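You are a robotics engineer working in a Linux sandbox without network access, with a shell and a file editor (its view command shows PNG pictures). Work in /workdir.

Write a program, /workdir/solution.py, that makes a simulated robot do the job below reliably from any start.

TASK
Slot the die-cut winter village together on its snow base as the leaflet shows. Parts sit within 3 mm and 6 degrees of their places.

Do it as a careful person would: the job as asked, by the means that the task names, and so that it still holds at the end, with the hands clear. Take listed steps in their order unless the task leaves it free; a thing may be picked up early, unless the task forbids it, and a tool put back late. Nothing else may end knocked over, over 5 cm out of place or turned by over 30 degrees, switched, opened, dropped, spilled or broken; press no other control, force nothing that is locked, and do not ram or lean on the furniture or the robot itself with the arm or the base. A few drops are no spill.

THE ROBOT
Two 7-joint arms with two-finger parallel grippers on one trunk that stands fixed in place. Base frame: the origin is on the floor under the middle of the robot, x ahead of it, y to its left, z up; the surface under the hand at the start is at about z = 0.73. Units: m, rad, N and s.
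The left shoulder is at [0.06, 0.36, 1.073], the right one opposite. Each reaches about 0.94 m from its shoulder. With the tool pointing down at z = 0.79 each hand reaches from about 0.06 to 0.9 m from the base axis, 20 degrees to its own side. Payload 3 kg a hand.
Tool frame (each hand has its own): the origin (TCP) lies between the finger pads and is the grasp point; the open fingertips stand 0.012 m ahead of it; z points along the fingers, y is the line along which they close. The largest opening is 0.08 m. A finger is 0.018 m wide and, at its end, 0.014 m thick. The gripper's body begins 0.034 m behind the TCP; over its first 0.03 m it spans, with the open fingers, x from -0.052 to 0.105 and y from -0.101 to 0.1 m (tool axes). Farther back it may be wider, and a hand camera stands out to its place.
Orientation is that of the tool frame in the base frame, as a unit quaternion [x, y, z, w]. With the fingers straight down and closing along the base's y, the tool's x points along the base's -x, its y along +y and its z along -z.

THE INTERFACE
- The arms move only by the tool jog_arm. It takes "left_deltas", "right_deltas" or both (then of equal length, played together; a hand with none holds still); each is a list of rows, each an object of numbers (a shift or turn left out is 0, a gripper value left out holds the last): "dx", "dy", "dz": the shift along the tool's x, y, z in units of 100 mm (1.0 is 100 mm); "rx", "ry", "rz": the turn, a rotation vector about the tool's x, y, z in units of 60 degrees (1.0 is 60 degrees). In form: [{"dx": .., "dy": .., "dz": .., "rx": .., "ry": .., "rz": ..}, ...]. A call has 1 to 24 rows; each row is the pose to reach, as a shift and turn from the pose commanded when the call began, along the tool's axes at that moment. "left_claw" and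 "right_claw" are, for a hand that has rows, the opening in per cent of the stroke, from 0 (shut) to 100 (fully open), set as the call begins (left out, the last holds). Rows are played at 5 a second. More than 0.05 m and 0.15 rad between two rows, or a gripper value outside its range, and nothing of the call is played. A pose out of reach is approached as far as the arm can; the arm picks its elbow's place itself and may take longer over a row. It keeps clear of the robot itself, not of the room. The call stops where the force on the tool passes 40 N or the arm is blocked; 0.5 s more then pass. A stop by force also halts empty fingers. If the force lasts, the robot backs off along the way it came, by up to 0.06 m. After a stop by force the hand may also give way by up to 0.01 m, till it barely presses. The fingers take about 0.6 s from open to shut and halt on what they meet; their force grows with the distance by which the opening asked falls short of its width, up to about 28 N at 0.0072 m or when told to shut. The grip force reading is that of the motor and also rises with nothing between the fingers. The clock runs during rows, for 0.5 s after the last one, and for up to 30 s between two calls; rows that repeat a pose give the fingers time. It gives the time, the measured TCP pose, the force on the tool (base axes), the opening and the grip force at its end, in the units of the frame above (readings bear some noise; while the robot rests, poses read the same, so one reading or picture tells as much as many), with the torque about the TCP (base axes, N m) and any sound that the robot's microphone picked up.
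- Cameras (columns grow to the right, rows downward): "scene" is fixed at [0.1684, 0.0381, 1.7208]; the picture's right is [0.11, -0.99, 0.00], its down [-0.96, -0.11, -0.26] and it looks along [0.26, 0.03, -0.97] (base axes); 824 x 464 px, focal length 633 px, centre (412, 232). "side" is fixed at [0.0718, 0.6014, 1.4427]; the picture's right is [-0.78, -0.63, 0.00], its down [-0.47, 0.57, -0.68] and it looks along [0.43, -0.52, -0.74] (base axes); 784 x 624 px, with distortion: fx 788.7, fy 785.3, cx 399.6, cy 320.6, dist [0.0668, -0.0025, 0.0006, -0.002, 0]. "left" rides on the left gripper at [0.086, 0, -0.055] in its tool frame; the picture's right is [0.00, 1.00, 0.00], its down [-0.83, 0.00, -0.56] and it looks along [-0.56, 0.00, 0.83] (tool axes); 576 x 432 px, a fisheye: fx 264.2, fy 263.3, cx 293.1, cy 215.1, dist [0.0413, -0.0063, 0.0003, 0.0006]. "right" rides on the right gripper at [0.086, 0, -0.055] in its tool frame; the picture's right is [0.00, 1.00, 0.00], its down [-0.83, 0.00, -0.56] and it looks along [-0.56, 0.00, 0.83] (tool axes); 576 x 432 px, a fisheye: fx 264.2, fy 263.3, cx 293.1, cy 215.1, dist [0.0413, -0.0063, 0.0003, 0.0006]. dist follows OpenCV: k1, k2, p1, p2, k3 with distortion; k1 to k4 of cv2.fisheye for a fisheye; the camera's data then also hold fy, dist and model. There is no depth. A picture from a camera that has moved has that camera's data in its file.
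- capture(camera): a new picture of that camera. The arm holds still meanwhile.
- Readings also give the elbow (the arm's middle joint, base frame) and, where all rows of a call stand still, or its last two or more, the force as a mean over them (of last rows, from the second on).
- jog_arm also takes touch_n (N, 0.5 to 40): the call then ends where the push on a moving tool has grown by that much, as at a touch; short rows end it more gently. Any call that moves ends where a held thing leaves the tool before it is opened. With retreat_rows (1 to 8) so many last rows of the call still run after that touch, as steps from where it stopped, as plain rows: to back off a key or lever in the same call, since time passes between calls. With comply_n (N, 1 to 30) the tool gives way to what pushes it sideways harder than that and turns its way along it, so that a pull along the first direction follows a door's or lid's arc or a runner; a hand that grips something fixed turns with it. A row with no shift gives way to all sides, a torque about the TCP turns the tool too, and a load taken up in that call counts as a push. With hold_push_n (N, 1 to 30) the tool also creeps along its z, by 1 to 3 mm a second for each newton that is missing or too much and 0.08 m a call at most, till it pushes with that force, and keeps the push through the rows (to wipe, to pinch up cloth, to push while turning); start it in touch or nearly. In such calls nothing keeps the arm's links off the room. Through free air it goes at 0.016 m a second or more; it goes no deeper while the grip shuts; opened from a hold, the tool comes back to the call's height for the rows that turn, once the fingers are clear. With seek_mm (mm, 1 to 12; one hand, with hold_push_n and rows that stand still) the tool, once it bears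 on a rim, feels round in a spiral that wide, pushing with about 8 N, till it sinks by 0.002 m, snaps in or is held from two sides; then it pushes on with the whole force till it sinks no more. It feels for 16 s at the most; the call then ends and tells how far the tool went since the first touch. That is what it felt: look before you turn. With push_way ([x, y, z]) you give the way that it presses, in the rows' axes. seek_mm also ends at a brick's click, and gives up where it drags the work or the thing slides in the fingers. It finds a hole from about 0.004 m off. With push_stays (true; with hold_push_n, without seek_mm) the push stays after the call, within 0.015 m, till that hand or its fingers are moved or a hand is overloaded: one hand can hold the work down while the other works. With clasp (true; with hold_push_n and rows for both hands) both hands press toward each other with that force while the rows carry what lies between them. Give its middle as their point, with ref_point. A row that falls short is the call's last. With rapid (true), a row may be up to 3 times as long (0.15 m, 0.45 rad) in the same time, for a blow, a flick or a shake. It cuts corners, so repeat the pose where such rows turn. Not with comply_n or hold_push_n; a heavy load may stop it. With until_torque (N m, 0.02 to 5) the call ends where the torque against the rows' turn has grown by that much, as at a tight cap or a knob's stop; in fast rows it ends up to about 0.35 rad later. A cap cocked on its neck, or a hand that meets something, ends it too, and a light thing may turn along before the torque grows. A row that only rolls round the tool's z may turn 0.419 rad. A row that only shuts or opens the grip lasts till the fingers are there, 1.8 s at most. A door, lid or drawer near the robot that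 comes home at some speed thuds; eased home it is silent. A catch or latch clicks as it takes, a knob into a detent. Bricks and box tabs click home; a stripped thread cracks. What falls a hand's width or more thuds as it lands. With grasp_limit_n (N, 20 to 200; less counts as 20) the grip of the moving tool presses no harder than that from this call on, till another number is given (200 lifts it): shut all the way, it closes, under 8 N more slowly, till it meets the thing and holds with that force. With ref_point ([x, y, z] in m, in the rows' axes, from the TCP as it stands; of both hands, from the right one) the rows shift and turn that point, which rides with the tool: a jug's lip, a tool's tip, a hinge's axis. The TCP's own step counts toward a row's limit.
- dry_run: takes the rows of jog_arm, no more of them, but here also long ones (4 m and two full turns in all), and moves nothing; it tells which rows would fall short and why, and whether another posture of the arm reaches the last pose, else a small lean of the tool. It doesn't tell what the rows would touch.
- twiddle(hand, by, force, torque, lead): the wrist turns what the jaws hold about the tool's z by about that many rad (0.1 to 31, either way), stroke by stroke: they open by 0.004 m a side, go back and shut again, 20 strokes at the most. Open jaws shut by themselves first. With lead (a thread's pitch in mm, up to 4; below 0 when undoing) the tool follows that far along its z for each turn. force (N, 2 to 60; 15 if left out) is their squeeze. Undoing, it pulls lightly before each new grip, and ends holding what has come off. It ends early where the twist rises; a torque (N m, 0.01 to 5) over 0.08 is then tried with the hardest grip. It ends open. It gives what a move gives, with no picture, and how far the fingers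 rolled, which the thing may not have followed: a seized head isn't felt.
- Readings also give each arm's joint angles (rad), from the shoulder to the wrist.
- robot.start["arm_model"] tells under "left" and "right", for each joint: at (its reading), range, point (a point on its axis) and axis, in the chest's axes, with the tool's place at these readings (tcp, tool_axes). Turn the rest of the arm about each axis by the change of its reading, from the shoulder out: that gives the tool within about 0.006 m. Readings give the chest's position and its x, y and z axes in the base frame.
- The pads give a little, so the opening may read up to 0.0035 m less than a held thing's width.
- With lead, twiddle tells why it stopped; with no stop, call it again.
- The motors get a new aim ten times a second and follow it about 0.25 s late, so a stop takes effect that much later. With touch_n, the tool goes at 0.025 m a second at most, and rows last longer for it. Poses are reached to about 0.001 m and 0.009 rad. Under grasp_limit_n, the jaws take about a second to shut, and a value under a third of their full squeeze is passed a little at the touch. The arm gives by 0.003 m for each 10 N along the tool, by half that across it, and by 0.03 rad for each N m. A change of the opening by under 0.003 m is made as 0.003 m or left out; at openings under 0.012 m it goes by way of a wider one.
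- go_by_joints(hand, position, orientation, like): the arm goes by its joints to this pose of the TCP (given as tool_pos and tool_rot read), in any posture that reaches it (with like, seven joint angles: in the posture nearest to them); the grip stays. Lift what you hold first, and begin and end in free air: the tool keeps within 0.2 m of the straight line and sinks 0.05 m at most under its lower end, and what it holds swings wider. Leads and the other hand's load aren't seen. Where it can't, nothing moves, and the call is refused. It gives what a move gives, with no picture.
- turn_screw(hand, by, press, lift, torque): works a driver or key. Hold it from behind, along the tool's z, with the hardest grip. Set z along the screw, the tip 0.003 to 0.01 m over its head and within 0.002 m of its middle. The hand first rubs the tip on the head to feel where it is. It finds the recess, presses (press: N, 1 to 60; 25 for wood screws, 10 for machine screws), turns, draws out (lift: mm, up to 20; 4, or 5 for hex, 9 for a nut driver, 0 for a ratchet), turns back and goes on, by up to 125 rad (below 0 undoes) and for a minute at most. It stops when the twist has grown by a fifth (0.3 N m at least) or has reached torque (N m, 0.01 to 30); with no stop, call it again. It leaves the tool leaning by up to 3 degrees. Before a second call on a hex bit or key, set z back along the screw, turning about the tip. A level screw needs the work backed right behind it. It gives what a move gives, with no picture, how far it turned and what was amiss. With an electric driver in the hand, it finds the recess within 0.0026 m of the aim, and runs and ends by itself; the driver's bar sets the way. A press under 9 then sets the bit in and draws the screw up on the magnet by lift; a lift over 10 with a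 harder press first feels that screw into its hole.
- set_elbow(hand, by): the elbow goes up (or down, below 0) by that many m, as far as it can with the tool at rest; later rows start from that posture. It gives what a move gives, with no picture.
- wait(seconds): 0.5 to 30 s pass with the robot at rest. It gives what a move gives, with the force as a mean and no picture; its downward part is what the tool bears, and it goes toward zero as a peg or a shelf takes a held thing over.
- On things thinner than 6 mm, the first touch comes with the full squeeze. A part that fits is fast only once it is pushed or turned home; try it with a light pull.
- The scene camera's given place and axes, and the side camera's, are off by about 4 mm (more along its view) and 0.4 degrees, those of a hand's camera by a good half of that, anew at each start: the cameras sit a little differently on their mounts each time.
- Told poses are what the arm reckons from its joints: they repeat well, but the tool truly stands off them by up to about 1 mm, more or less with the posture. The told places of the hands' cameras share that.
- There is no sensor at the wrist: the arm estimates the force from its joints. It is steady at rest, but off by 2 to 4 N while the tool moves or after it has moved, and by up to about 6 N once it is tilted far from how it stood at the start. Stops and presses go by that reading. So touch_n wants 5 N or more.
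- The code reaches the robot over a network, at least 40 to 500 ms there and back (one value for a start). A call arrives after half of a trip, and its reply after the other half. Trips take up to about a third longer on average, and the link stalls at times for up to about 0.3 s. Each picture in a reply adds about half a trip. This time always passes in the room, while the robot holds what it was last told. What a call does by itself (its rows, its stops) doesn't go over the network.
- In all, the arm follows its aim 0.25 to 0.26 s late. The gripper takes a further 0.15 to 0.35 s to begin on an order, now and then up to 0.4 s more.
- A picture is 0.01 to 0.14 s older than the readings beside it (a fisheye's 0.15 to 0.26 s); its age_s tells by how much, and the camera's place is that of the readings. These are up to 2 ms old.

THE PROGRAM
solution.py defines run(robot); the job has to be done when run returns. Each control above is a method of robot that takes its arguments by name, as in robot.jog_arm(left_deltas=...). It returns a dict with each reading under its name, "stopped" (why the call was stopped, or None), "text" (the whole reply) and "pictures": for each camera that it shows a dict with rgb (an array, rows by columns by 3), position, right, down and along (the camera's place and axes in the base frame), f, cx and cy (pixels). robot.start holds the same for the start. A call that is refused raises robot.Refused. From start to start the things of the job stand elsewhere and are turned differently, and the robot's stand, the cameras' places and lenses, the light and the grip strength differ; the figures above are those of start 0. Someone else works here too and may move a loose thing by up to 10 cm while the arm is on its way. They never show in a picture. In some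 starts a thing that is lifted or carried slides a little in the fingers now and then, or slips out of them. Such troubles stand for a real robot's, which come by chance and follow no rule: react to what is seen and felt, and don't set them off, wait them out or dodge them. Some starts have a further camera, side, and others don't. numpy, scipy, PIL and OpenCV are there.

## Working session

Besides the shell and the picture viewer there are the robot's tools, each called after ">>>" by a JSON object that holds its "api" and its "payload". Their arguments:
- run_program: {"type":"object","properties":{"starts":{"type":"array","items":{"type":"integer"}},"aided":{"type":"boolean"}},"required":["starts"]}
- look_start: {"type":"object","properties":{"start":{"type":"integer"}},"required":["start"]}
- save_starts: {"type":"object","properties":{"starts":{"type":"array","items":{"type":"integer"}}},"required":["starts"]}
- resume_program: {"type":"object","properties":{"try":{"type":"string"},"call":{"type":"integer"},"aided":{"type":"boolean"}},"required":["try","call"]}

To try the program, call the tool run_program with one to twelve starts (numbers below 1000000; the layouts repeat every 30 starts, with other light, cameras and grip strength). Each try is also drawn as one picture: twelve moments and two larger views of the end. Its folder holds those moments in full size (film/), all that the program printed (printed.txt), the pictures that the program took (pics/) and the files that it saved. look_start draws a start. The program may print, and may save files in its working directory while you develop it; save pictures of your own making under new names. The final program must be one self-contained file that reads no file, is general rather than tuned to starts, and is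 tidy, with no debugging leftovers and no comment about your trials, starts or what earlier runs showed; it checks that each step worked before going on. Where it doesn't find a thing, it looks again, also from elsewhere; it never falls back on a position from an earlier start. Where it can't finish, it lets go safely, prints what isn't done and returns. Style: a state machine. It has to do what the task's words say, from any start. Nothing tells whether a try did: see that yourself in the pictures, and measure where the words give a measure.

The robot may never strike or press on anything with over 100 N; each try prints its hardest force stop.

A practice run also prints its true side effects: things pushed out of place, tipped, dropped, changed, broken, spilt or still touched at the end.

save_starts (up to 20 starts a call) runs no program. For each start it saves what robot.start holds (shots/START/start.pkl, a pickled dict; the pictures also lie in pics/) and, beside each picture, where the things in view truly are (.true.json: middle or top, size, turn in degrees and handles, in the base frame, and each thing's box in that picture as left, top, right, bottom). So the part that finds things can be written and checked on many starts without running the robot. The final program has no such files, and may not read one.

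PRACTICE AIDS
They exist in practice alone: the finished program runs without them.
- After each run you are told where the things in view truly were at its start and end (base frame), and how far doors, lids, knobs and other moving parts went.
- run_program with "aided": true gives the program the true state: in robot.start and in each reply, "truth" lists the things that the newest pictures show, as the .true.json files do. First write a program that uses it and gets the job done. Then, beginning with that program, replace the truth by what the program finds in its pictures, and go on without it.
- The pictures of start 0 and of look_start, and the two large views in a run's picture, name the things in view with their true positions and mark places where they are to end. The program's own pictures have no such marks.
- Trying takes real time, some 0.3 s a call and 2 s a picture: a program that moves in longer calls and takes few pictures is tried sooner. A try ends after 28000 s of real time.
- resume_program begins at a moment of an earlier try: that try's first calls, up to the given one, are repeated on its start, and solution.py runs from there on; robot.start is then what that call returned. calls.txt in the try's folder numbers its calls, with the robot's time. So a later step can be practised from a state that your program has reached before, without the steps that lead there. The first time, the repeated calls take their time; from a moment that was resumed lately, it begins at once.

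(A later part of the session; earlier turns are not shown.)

```bash
cd /workdir && wc -l src/*.py && cat build.sh && cat src/j_job.py
```

```text
   95 src/a_head.py
  150 src/b_kit.py
   67 src/c_picture.py
  118 src/d_base.py
  138 src/e_pieces.py
   93 src/f_roofs.py
  107 src/g_fallen.py
  189 src/h_arm.py
  106 src/i_grips.py
  582 src/j_job.py
   91 src/z_dev.py
 1736 total
#!/bin/bash
cd /workdir; cat src/[a-y]_*.py > core.py
if [ "$1" = final ]; then cp core.py solution.py; else cat core.py src/z_dev.py > solution.py; fi


# ---------------------------------------------------------------- the job

BASE_HEIGHT = 0.757     # first guess only: it is measured by touch
ATTEMPTS = 8            # for each place
CALIBRATION = ((-0.03, 0.07, 0), (0.02, 0, 0), (0, 0, 90), (-0.03, 0, 170), (-0.03, 0.06, 90))
SURVEY = (((-0.1, 0.35, 0.26), (0.07, 0.34, 0.22)), ((-0.13, 0.12, 0.24),),
          ((-0.17, 0.41, 0.24), (0.0, 0.3, 0.2), (-0.04, 0.22, 0.22)))
LOOKOUTS = ((-0.05, 0.1, 0.25), (0.08, 0.07, 0.23), (-0.12, 0.03, 0.22), (0, 0.18, 0.22), (0, -0.02, 0.22))
CLOSE_UPS = ((-0.07, 0.03, 0.175), (0, 0.1, 0.175), (0.07, 0.03, 0.175))
NUDGES = ((0, 0), (1.2, 0), (-1.2, 0), (0, 2), (0, -2), (2.2, 0), (-2.2, 0), (1, 2), (-1, -2), (-1, 2), (1, -2),
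          (0, 1), (0, -1), (0, 3.5), (0, -3.5))


class State(Enum):
    FIND_BASE = auto()
    CALIBRATE = auto()
    SURVEY = auto()
    CHOOSE = auto()
    LOCATE = auto()
    GRASP = auto()
    CARRY = auto()
    INSERT = auto()
    RELEASE = auto()
    CHECK = auto()
    ADJUST = auto()
    REVIEW = auto()
    BACK_OFF = auto()
    PUT_DOWN = auto()
    SEARCH = auto()
    PICK_UP = auto()
    HAND_OVER = auto()
    FINISH = auto()


@dataclass(eq=False)
class Piece:
    """A piece that has been seen, with its pose in the base's frame."""
    kind: Kind
    pose: Pose
    score: float = 1.0


class Job:
    """The state machine: each state is a method that returns the next state."""

    def __init__(self, robot):
        self.robot = robot
        self.left, self.right = Arm(robot, 'left'), Arm(robot, 'right')
        self.arm = self.right           # the working arm
        self.pieces = []                # seen beside the base
        self.racks = []                 # where boards have been seen standing
        self.done = []                  # places that are filled
        self.unreviewed = [place for place in PLACES if place.kind in (BACKDROP, ROOF)][::-1]
        self.tries = Counter()
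        self.place = self.piece = None  # being worked on
        self.grip = None                # on the piece that the working hand holds
        self.taking = None              # the grip in which the other hand is to take it over
        self.lost = None                # the point, in the base's frame, near which that piece went missing
        self.failed = []                # tool poses that did not get hold of it

    def run(self):
        state = State.FIND_BASE
        while state is not State.FINISH:
            try:
                state = getattr(self, state.name.lower())()
            except Trouble as trouble:
                print(f'{state.name}: {trouble}')
                self.tries[self.place] += 1
                state = State.BACK_OFF if self.tries[self.place] < ATTEMPTS + 3 else State.FINISH
        self.finish()

    # ---- moving about

    def other(self, arm):
        return self.left if arm is self.right else self.right

    def use(self, arm):
        """Makes one arm the working one, with the other parked."""
        self.other(arm).park()
        self.arm = arm
        return arm

    def handier(self, point, may_cross=True):
        """The arm on a point's side or, where the point lies too close under that shoulder, the other one."""
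        near, far = (self.left, self.right) if point[1] > 0 else (self.right, self.left)
        point = near.base(point)
        return far if may_cross and near.distance(point) < 0.33 and far.distance(point) < 0.78 else near

    def travel(self, goal):
        """Takes the empty working hand over everything to a pose, in a fresh posture."""
        self.arm.go_over(goal)
        self.arm.move(goal, opening=20)

    def lookout(self, point, offset):
        """A pose of the working hand that has its camera at an offset from a point, as far as the arm reaches."""
        arm = self.arm
        goal = eye_pose(arm.base(point + np.multiply(offset, (1, arm.side, 1))), (0, arm.side))
        excess = max(arm.distance(goal.p) - 0.72, 0)
        return goal.shifted([max(0.36 - goal.p[0], 0), 0, 0] + unit(arm.pivots[0] - goal.p) * (excess, excess, 0))

    # ---- looking

    def standing(self, without=None):
        """Kind and pose of all that is known to stand on the base or beside it, as the working arm sees it."""
        things = [thing for thing in self.done + self.pieces if thing is not without]
        return [(thing.kind, self.arm.base @ thing.pose) for thing in things]

    def obstacles(self, without=None):
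        return self.arm.boxes() + [bounds(kind, pose) for kind, pose in self.standing(without)]

    def visible_edges(self, picture, base, boxes):
        edges = base_edges(self.done)
        points = base(edges[:, 0])
        return edges[picture.shows(picture.project(points)) & ~hidden(points, picture.pose.p, boxes)]

    def track_base(self, picture, boxes):
        """Refines the working arm's estimate of the base, if the picture shows enough of it."""
        edges = self.visible_edges(picture, self.arm.base, boxes)
        if len(edges) > 50:
            base, (match,) = fit_edges([(picture, edges)], self.arm.base, LEVEL, (4, 2), self.arm.bleed)
            if len(match.points) > 0.5 * len(edges):
                self.arm.base = base

    def note_pieces(self, picture):
        """Adds what a picture shows to the list of pieces, keeping the better of two sightings at one spot."""
        base, boxes = self.arm.base, self.arm.boxes()
        seen = [(score, kind, pose) for score, kind, pose in search_roofs(picture, base)
                if score > 0.67 and np.linalg.norm(pose.p - picture.pose.p) < 0.38]
        for _, kind, pose in search_racks(picture, base, BOARDS):
            score, pose, share = fit_piece([(picture, boxes)], kind, pose, (3, 4), kind.sunk)
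            if score > 0.66 and share > 0.6:
                seen.append((score, kind, pose))
        for score, kind, pose in seen:
            pose = base.inverse() @ pose
            rivals = [piece for piece in self.pieces if np.linalg.norm((piece.pose.p - pose.p)[:2]) < 0.035]
            if not on_base(pose.p) and all(score > piece.score for piece in rivals):
                self.pieces = [piece for piece in self.pieces if piece not in rivals] + [Piece(kind, pose, score)]

    def missing(self):
        """The kinds of which fewer pieces have been found than places are open."""
        wanted = [place.kind for place in PLACES if place not in self.done]
        found = [piece.kind for piece in self.pieces]
        return {kind for kind in wanted if wanted.count(kind) > found.count(kind)}

    def inspect(self, place):
        """Looks at a place: (how well its piece is recognised there, the piece's pose in the frame of its seat)."""
        arm = self.arm
        seat = self.seat(place)
        away = arm.base.R @ ([0, arm.side * 0.085, 0] if place.crosswise else [-0.085, 0, 0])
        eye = seat([0, 0.05, 0]) + away * (place.kind is not ROOF)
        goal = eye_pose(eye, seat.R[:, 1]).at_height(arm.base.p[2] + 0.125)
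        arm.move(arm.aim.at_height(max(goal.p[2], arm.aim.p[2])), goal)
        picture = arm.look()
        self.track_base(picture, self.obstacles())
        seat = self.seat(place)
        if place.kind is ROOF:
            score, seen = fit_roof([picture], seat, seated=True)
        else:
            free = (1, 4) if place.kind is BACKDROP else (0, 1, 4, 5)
            score, seen, _ = max((fit_piece([(picture, self.obstacles(place))], place.kind, seat.raised(lift * MM), free)
                                  for lift in np.arange(0, place.guided, 5)), key=first)
        return score, seat.inverse() @ seen

    def measure(self, kind, ground, guess):
        """Measures a fallen board from three sides: (score, pose)."""
        arm = self.arm
        middle = arm.base.inverse()(guess(kind.middle)) * (1, 1, 0)
        views = []
        for offset in CLOSE_UPS:
            arm.move(self.lookout(middle, offset))
            views.append((arm.look(), self.obstacles()))
        return fit_fallen(views, kind, ground, guess)

    # ---- handling

    def seat(self, place):
        """A place's pose, its y axis toward the side on which the working hand's camera rides there."""
        way = [-1, 0, 0] if place.crosswise else [0, place.camera_side(self.arm.side), 0]
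        return self.arm.base @ facing(place.pose, way)

    def usual_grip(self, arm):
        """The grip with which an arm slots the piece in."""
        place = self.place
        lean = place.lean * np.sign(place.y * place.camera_side(arm.side))
        hold = Pose([0, place.aside * MM, place.grip * MM], turn('x', -lean) @ turn('z', -90) @ DOWN)
        return Grip(hold, merit=15, usual=True)

    def expect_held(self):
        if not self.arm.holds(self.grip.span):
            raise Trouble(f'the {self.place.kind.name} is no longer held')

    def lift(self):
        self.arm.play(self.arm.path([self.arm.aim.raised(0.012)], pace=4 * MM))
        self.expect_held()

    def sink(self, goal):
        """Lowers the held piece by feel, wiggling a tab that catches in its slot; returns how high it stays, in mm."""
        arm, caught = self.arm, TAB_DEPTH + 0.3
        while True:
            arm.feel(goal.raised(-2.5 * MM))
            self.expect_held()
            height = (arm.pose.p[2] - goal.p[2]) / MM
            if not (self.place.kind.tabs and 2.5 < height < caught - 1.2):
                return height
            caught = height
            arm.wiggle(goal.raised((height - 2.5) * MM))

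    def lower(self, nudges):
        """Lowers the held piece into its seat; where it lands beside its slot, tries again a little to each side.

        Tabs that meet the base too early show that the piece has slid in the fingers, and by how much.
        """
        arm, place, slid = self.arm, self.place, False
        waiting = list(nudges)
        while waiting:
            across, along = waiting.pop(0)
            goal = self.seat(place) @ Pose([across * MM, along * MM, 0]) @ self.grip.hold
            arm.move(goal.at_height(arm.aim.p[2]))
            height = self.sink(goal)
            if height < place.guided:
                return True
            arm.move(arm.aim.raised((TAB_DEPTH + 3) * MM), pace=6 * MM)
            if place.kind.tabs and height > TAB_DEPTH + 2 and not slid:
                self.grip.hold = self.grip.hold.raised((height - TAB_DEPTH) * MM)
                waiting, slid = list(nudges), True
        return False

    def let_go(self, opening):
        """Takes the load off, opens in two steps so that the piece can't tip, and draws the fingers off it."""
        arm, span = self.arm, self.grip.span
        self.grip = None
        arm.play([arm.aim.at_height(arm.pose.p[2])] * 2)
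        arm.grip(span + LOOSE - BOARD)
        if opening > LOOSE:
            arm.grip(span + opening - BOARD)
        arm.move(arm.aim.raised(0.022), pace=6 * MM)

    def surroundings(self, spot):
        """Points on all that stands round a spot, and a little under the tops of the mat, the racks and the base."""
        floor = grid(np.arange(-135, 136, 3), np.arange(-135, 136, 3), [0.0]) + spot / MM * (1, 1, 0)
        floor[:, 2] = -MAT_DROP
        blocks = [(piece.pose.p[:2] / MM, (RACK / 2, max(piece.kind.half + 10, 43)), -RACK_DROP) for piece in self.racks]
        blocks += [(np.multiply(BASE_SIZE, signs) / 2 - np.multiply(signs, 5), (13, 13), -RACK_DROP)
                   for signs in itertools.product((-1, 1), repeat=2)]
        for middle, half, top in (*blocks, ((0, 0), np.divide(BASE_SIZE, 2), 0)):
            floor[(np.abs(floor[:, :2] - middle) < half).all(1), 2] = top
        things = [thing.pose(cloud(thing.kind, 3) * MM) for thing in self.done + self.pieces
                  if np.linalg.norm(thing.pose.p - spot) < 0.22]
        return np.concatenate([(floor - UP * 6) * MM, *things])

    def pick_up_options(self):
        """The grips on the fallen piece that touch nothing else, each with an arm, the best first."""
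        kind, pose = self.piece.kind, self.piece.pose
        points, own = self.surroundings(pose(kind.middle)), pose(cloud(kind) * MM)
        rated = []
        for arm in (self.left, self.right):
            for grip in (*both_ways(self.usual_grip(arm)), *spare_grips(kind)):
                tool = pose @ grip.hold
                lean, goal = angle(tool.R[:, 2], -UP), arm.base @ tool
                if lean > 55 or arm.distance(goal.p) > 0.8:
                    continue
                gap = min(clearance(tool, grip.opening, points), clearance(tool, grip.opening, own) + 1)
                repeats = sum(np.linalg.norm(goal.p - old.p) < 0.008 and angle(goal.R[:, 1], old.R[:, 1]) < 30
                              for old in self.failed)
                strain = 20 * max(arm.distance(goal.p) - 0.6, 0)
                if gap > 2:
                    rated.append((grip.merit + min(gap, 5) - lean / 15 - strain - 4 * repeats, arm, grip))
        return [option[1:] for option in sorted(rated, key=first, reverse=True)]

    def plan_pick_up(self):
        """How to take the fallen piece: (arm, grip, the state that follows).

        Best is the usual grip, next one from which the other hand can take the piece over. Failing both, any grip
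        will do to move the piece to where there is more room.
        """
        fallback = None
        for arm, grip in self.pick_up_options():
            placer = arm if grip.usual else self.other(arm)
            onward = placer.distance(placer.base(self.place.pose.p)) < 0.81
            if onward and not grip.usual:
                self.taking = max(both_ways(self.usual_grip(placer)), key=partial(hands_apart, grip))
                onward = hands_apart(grip, self.taking) > 2
            if (onward or not fallback) and arm.reaches(arm.base @ self.piece.pose @ grip.hold):
                if onward:
                    return arm, grip, State.CARRY if grip.usual else State.HAND_OVER
                fallback = arm, grip, State.PUT_DOWN
        if not fallback:
            raise Trouble(f'the fingers cannot get at the fallen {self.piece.kind.name}')
        return fallback

    # ---- states: getting ready

    def find_base(self):
        score, base = max((search_base(Picture(data), BASE_HEIGHT) for data in self.robot.start['pictures'].values()),
                          key=first)
        for arm in (self.left, self.right):
            if score < 0.6:
                arm.move(Pose([0.5, arm.side * 0.2, 1.1], DOWN))
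                score, base = search_base(arm.look(), BASE_HEIGHT)
        if score < 0.6:
            print('The snow base was not found.')
            return State.FINISH
        self.left.base = self.right.base = base
        return State.CALIBRATE

    def calibrate(self):
        """One hand at a time looks at the base with its wrist at several turns and feels its height."""
        arm = self.use(self.right if self.right.bleed is None else self.left)
        views = []
        for x, y, yaw in CALIBRATION:
            goal = arm.base @ Pose([x, y * arm.side, 0.125], turn('z', -arm.side * yaw) @ DOWN)
            if views:
                arm.move(goal)
            else:
                self.travel(goal)
            picture = arm.look()
            _, guess = search_base(picture, arm.base.p[2])
            edges = self.visible_edges(picture, guess, arm.boxes())
            base, (match,) = fit_edges([(picture, edges)], guess, ANY, (8, 4, 2, 2))
            if len(match.points) < 0.5 * len(edges):
                raise Trouble('the base does not look as it should')
            views.append((picture, match))
        base = flat_pose(*base.p, base.yaw)
        spot = base @ Pose([-0.042, arm.side * 0.06, FINGERTIP], turn('z', -arm.side * 90) @ DOWN)
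        arm.move(spot.raised(0.018), opening=14)
        if not arm.feel(spot.raised(-0.017), pace=1.5 * MM):
            raise Trouble('the base was not felt')
        top = arm.pose.p[2] - FINGERTIP
        arm.move(spot.raised(0.1))
        arm.mount, base, arm.bleed = calibrate(views, base, top)
        arm.base = flat_pose(*base.p, base.yaw)
        return State.CALIBRATE if arm is self.right else State.SURVEY

    def survey(self):
        """Looks over the mat from one spot after another until a piece is known for every open place."""
        for spots in SURVEY:
            for arm in (self.arm, self.other(self.arm)):
                for x, y, z in spots:
                    if self.missing():
                        self.use(arm)
                        goal = eye_pose(arm.base([x, arm.side * y, z]), (0, arm.side))
                        self.travel(goal.shifted([max(0.4 - goal.p[0], 0), 0, 0]))
                        self.note_pieces(arm.look())
        self.racks += [piece for piece in self.pieces if piece.kind is not ROOF]
        return State.CHOOSE

    # ---- states: placing a piece

    def choose(self):
        """Takes up the next open place in the leaflet's order, with the nearest piece and the handier arm."""
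        self.place = next((place for place in PLACES if place not in self.done), None)
        if self.place is None:
            return State.REVIEW
        if self.tries[self.place] >= ATTEMPTS:
            return State.FINISH
        if self.lost is not None:
            return State.SEARCH
        pieces = [piece for piece in self.pieces if piece.kind is self.place.kind]
        if not pieces:
            self.tries[self.place] += 3
            return State.SURVEY
        self.piece = min(pieces, key=lambda piece: np.linalg.norm(piece.pose.p - self.place.pose.p))
        self.use(self.handier(self.piece.pose([0, 0, WRIST + 0.04]), may_cross=self.piece.kind is ROOF))
        return State.LOCATE

    def locate(self):
        """Measures the piece from close by, with the wrist turned as it will be for the grasp."""
        arm, piece = self.arm, self.piece
        pose = arm.base @ piece.pose
        if piece.kind is ROOF:
            way = np.array([-0.6, arm.side, 0])
            ridge = facing(pose, way).R[:, 1]
            self.travel(eye_pose(pose.raised(0.23).p + ridge * 0.04, ridge))
            picture = arm.look()
            score, _, pose = max(search_roofs(picture, arm.base, near=pose.p), key=first, default=(0, ROOF, pose))
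            if score > 0.55:
                pose = facing(pose, way)
                arm.move(pose @ self.usual_grip(arm).hold.raised(0.065))
                score, pose = fit_roof([arm.look(), picture], pose)
            found = score > 0.55
        else:
            pose = facing(pose, [0, arm.side, 0])
            toward_middle = arm.base.R[:, 0] * (0.08 if piece.pose.p[0] < -0.03 else -0.08)
            self.travel(eye_pose(pose([0, 0.05, 0.18]) + toward_middle, pose.R[:, 1]))
            score, pose, _ = fit_piece([(arm.look(), self.obstacles(piece))], piece.kind, pose, LEVEL, piece.kind.sunk)
            found = score > 0.68
        if not found:
            self.pieces.remove(piece)
            self.lost = piece.pose.p
            raise Trouble(f'the {piece.kind.name} is not where it was')
        piece.pose = arm.base.inverse() @ pose
        return State.GRASP

    def grasp(self):
        self.grip = self.arm.take(self.arm.base @ self.piece.pose, self.usual_grip(self.arm))
        self.pieces.remove(self.piece)
        self.lift()
        return State.CARRY

    def carry(self):
        """Lifts the held piece just over all that stands near its way and takes it over its place."""
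        arm, place, hold = self.arm, self.place, self.grip.hold
        goal = (self.seat(place) @ hold).shifted(arm.base.R[:, 0] * place.detour * MM)
        way = np.linspace(arm.aim.p[:2], goal.p[:2], 30)
        tops = [pose.p[2] + kind.height * MM for kind, pose in self.standing()
                if np.linalg.norm(way - pose.p[:2], axis=1).min() < (kind.half + place.kind.half + 25) * MM]
        height = max([arm.base.p[2] + 0.025, *tops]) + (14 + TAB_DEPTH) * MM + hold.p[2]
        arm.move(arm.aim.at_height(height), goal.at_height(height))
        self.expect_held()
        return State.INSERT

    def insert(self):
        """Measures the base once more from just over the place, and slots the piece in."""
        arm, place = self.arm, self.place
        detour = arm.base.R[:, 0] * place.detour * MM
        arm.move((self.seat(place) @ self.grip.hold).shifted(detour).raised((place.entry + 11) * MM), pace=0.015)
        held = bounds(place.kind, (arm.pose @ self.grip.hold.inverse()).raised(-TAB_DEPTH * MM))
        self.track_base(arm.look(), self.obstacles() + [held])
        if place.detour and arm.feel((self.seat(place) @ self.grip.hold).shifted(detour).raised(0.018), pace=3 * MM):
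            raise Trouble(f'the {place.kind.name} met something on its way down')
        if not self.lower([(across, along) for across, along in NUDGES if not (across and place.kind is STARRED)]):
            raise Trouble(f'the {place.kind.name} does not go in')
        return State.RELEASE

    def release(self):
        if self.place not in self.done:
            self.done.append(self.place)
        self.let_go(self.place.opening)
        return State.CHECK

    def check(self):
        """Looks whether the piece sits as it should. The backdrop's lean counts once nothing can brush it any more."""
        place = self.place
        score, error = self.inspect(place)
        if score < 0.6:
            self.done.remove(place)
            self.lost = place.pose.p
            raise Trouble(f'the {place} is not there')
        off = np.linalg.norm(error(place.kind.middle) - place.kind.middle) / MM
        turned = math.degrees(np.linalg.norm(rotvec(error.R)))
        strict = place.kind is ROOF or (place.kind is BACKDROP and len(self.done) == len(PLACES))
        if off < (1.8 if strict else 3.5) and turned < (3.5 if strict else 5.5):
            return State.CHOOSE
        self.tries[place] += 1
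        if self.tries[place] >= ATTEMPTS:
            print(f'The {place} still seems {off:.1f} mm and {turned:.1f} degrees off.')
            return State.CHOOSE
        self.piece = Piece(place.kind, self.arm.base.inverse() @ self.seat(place) @ error)
        return State.ADJUST

    def adjust(self):
        """Takes a badly seated piece again: a roof is set anew, a board is stood upright and pressed home."""
        arm, place = self.arm, self.place
        pose, seat, grip = arm.base @ self.piece.pose, self.seat(place), self.usual_grip(arm)
        if place.kind is ROOF:
            self.grip = arm.take(pose, grip)
            self.done.remove(place)
            self.lift()
            return State.CARRY
        grip.opening = 20 if place.kind is BACKDROP else place.opening
        self.grip = arm.take(seat.at_height(pose.p[2]), grip)
        self.sink(seat @ self.grip.hold)
        return State.RELEASE

    def review(self):
        """Checks once more the pieces that later work may have shifted."""
        if not self.unreviewed:
            return State.FINISH
        self.place = self.unreviewed.pop(0)
        return State.CHECK

    # ---- states: after a mishap

    def back_off(self):
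        """Frees the hand. A piece that it still holds is put down, and one that it has lost is searched for."""
        arm = self.arm
        if self.grip and self.place not in self.done:
            if arm.holds(self.grip.span):
                return State.PUT_DOWN
            self.lost = arm.base.inverse()(arm.pose.p)
        self.grip = None
        arm.grip(min(max(arm.width + 6, 12), STROKE))
        if arm.base is None:
            return State.FIND_BASE
        arm.rise_to(arm.base.p[2] + 0.13)
        return State.CALIBRATE if self.left.bleed is None else State.CHOOSE

    def put_down(self):
        """Sets the held piece down on the emptiest spot in front of the base, to be taken afresh."""
        arm = self.arm
        spots = [spot for spot in grid((-0.11, -0.15), (-0.08, 0, 0.08), [0]) if arm.distance(arm.base(spot)) > 0.35]
        spot = max(spots, key=lambda spot: min([np.linalg.norm(piece.pose.p - spot) for piece in self.pieces] + [0.15]))
        goal = arm.base @ Pose(spot, turn('z', -arm.side * 90) @ DOWN)
        arm.go_over(goal, loaded=True)
        arm.move(goal.raised(0.12))
        arm.feel(goal, pace=4 * MM)
        self.let_go(20)
        self.lost = spot
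        return State.CHOOSE

    def search(self):
        """Looks for the lost piece from one side after another, and measures it from close by."""
        kind, spot = self.place.kind, self.lost * (1, 1, 0)
        arm = self.use(self.handier(spot))
        for offset in LOOKOUTS:
            self.travel(self.lookout(spot, offset))
            picture = arm.look()
            if kind is ROOF:
                self.note_pieces(picture)
                if ROOF not in self.missing():
                    break
                continue
            ground = arm.base @ Pose(spot - UP * MAT_DROP / 2 * MM)
            score, pose = max(search_fallen(picture, self.obstacles(), kind, ground), key=first, default=(0, None))
            if score > 0.65:
                score, pose = self.measure(kind, ground, pose)
            if score > 0.72:
                self.piece = Piece(kind, at_rest(kind, arm.base.inverse() @ pose), score)
                self.lost = self.piece.pose(kind.middle)
                return State.PICK_UP
        self.lost = None
        return State.CHOOSE

    def pick_up(self):
        """Takes the fallen piece: in the usual grip if it stands, and else in one from which it is handed over."""
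        arm, grip, onward = self.plan_pick_up()
        pose = self.use(arm).base @ self.piece.pose
        self.failed.append(pose @ grip.hold)
        arm.go_over(pose @ grip.hold)
        self.grip = arm.take(pose, grip)
        self.lost = None
        self.lift()
        if onward is State.CARRY:
            self.grip = camera_ahead(self.grip)
            arm.go_over(self.seat(self.place) @ self.grip.hold, loaded=True)
        return onward

    def hand_over(self):
        """One hand shows the piece to the other, which measures it there and takes it in the usual grip."""
        giver, taker, giving, kind = self.arm, self.other(self.arm), self.grip, self.place.kind
        x, y, z = giver.base.p
        turned = presentation(giving, self.taking, giver.side)
        shown = Pose([max(x - 0.11, 0.44), y / 2, z + TRAVEL] - turned @ giving.hold.p, turned)
        apart = np.array([0, giver.side * 0.14, 0])
        looks = [shown @ look for look in hand_over_looks(giving, self.taking)]
        giver.go_over((shown @ giving.hold).shifted(apart), loaded=True)
        taker.swing(looks[0].shifted(-apart))
        try:
            giver.move(shown @ giving.hold)
            self.expect_held()
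            views = []
            for look in looks:
                taker.move(look, opening=20)
                views.append((taker.look(), taker.boxes() + giver.boxes()))
            score, pose, _ = max((fit_piece(views, kind, giver.pose @ pivoted(giving, by).inverse(), ANY)
                                  for by in (0, -12, 12, -25, 25)), key=first)
            if score < 0.6:
                raise Trouble(f'the {kind.name} is not seen in the {giver.name} hand')
            taker.move(pose @ self.taking.hold @ Pose([0, 0, -0.06]))
            self.grip = camera_ahead(taker.take(pose, self.taking))
        except Trouble:
            taker.withdraw(30)
            raise
        self.arm = taker
        giver.withdraw(giving.span + 9)
        self.expect_held()
        taker.go_over(self.seat(self.place) @ self.grip.hold, loaded=True)
        return State.CARRY

    def finish(self):
        for arm in (self.arm, self.other(self.arm)):
            with suppress(Trouble):
                arm.park()
        for place in PLACES:
            if place not in self.done:
                print(f'Not done: {place}')


def run(robot):
    Job(robot).run()
```

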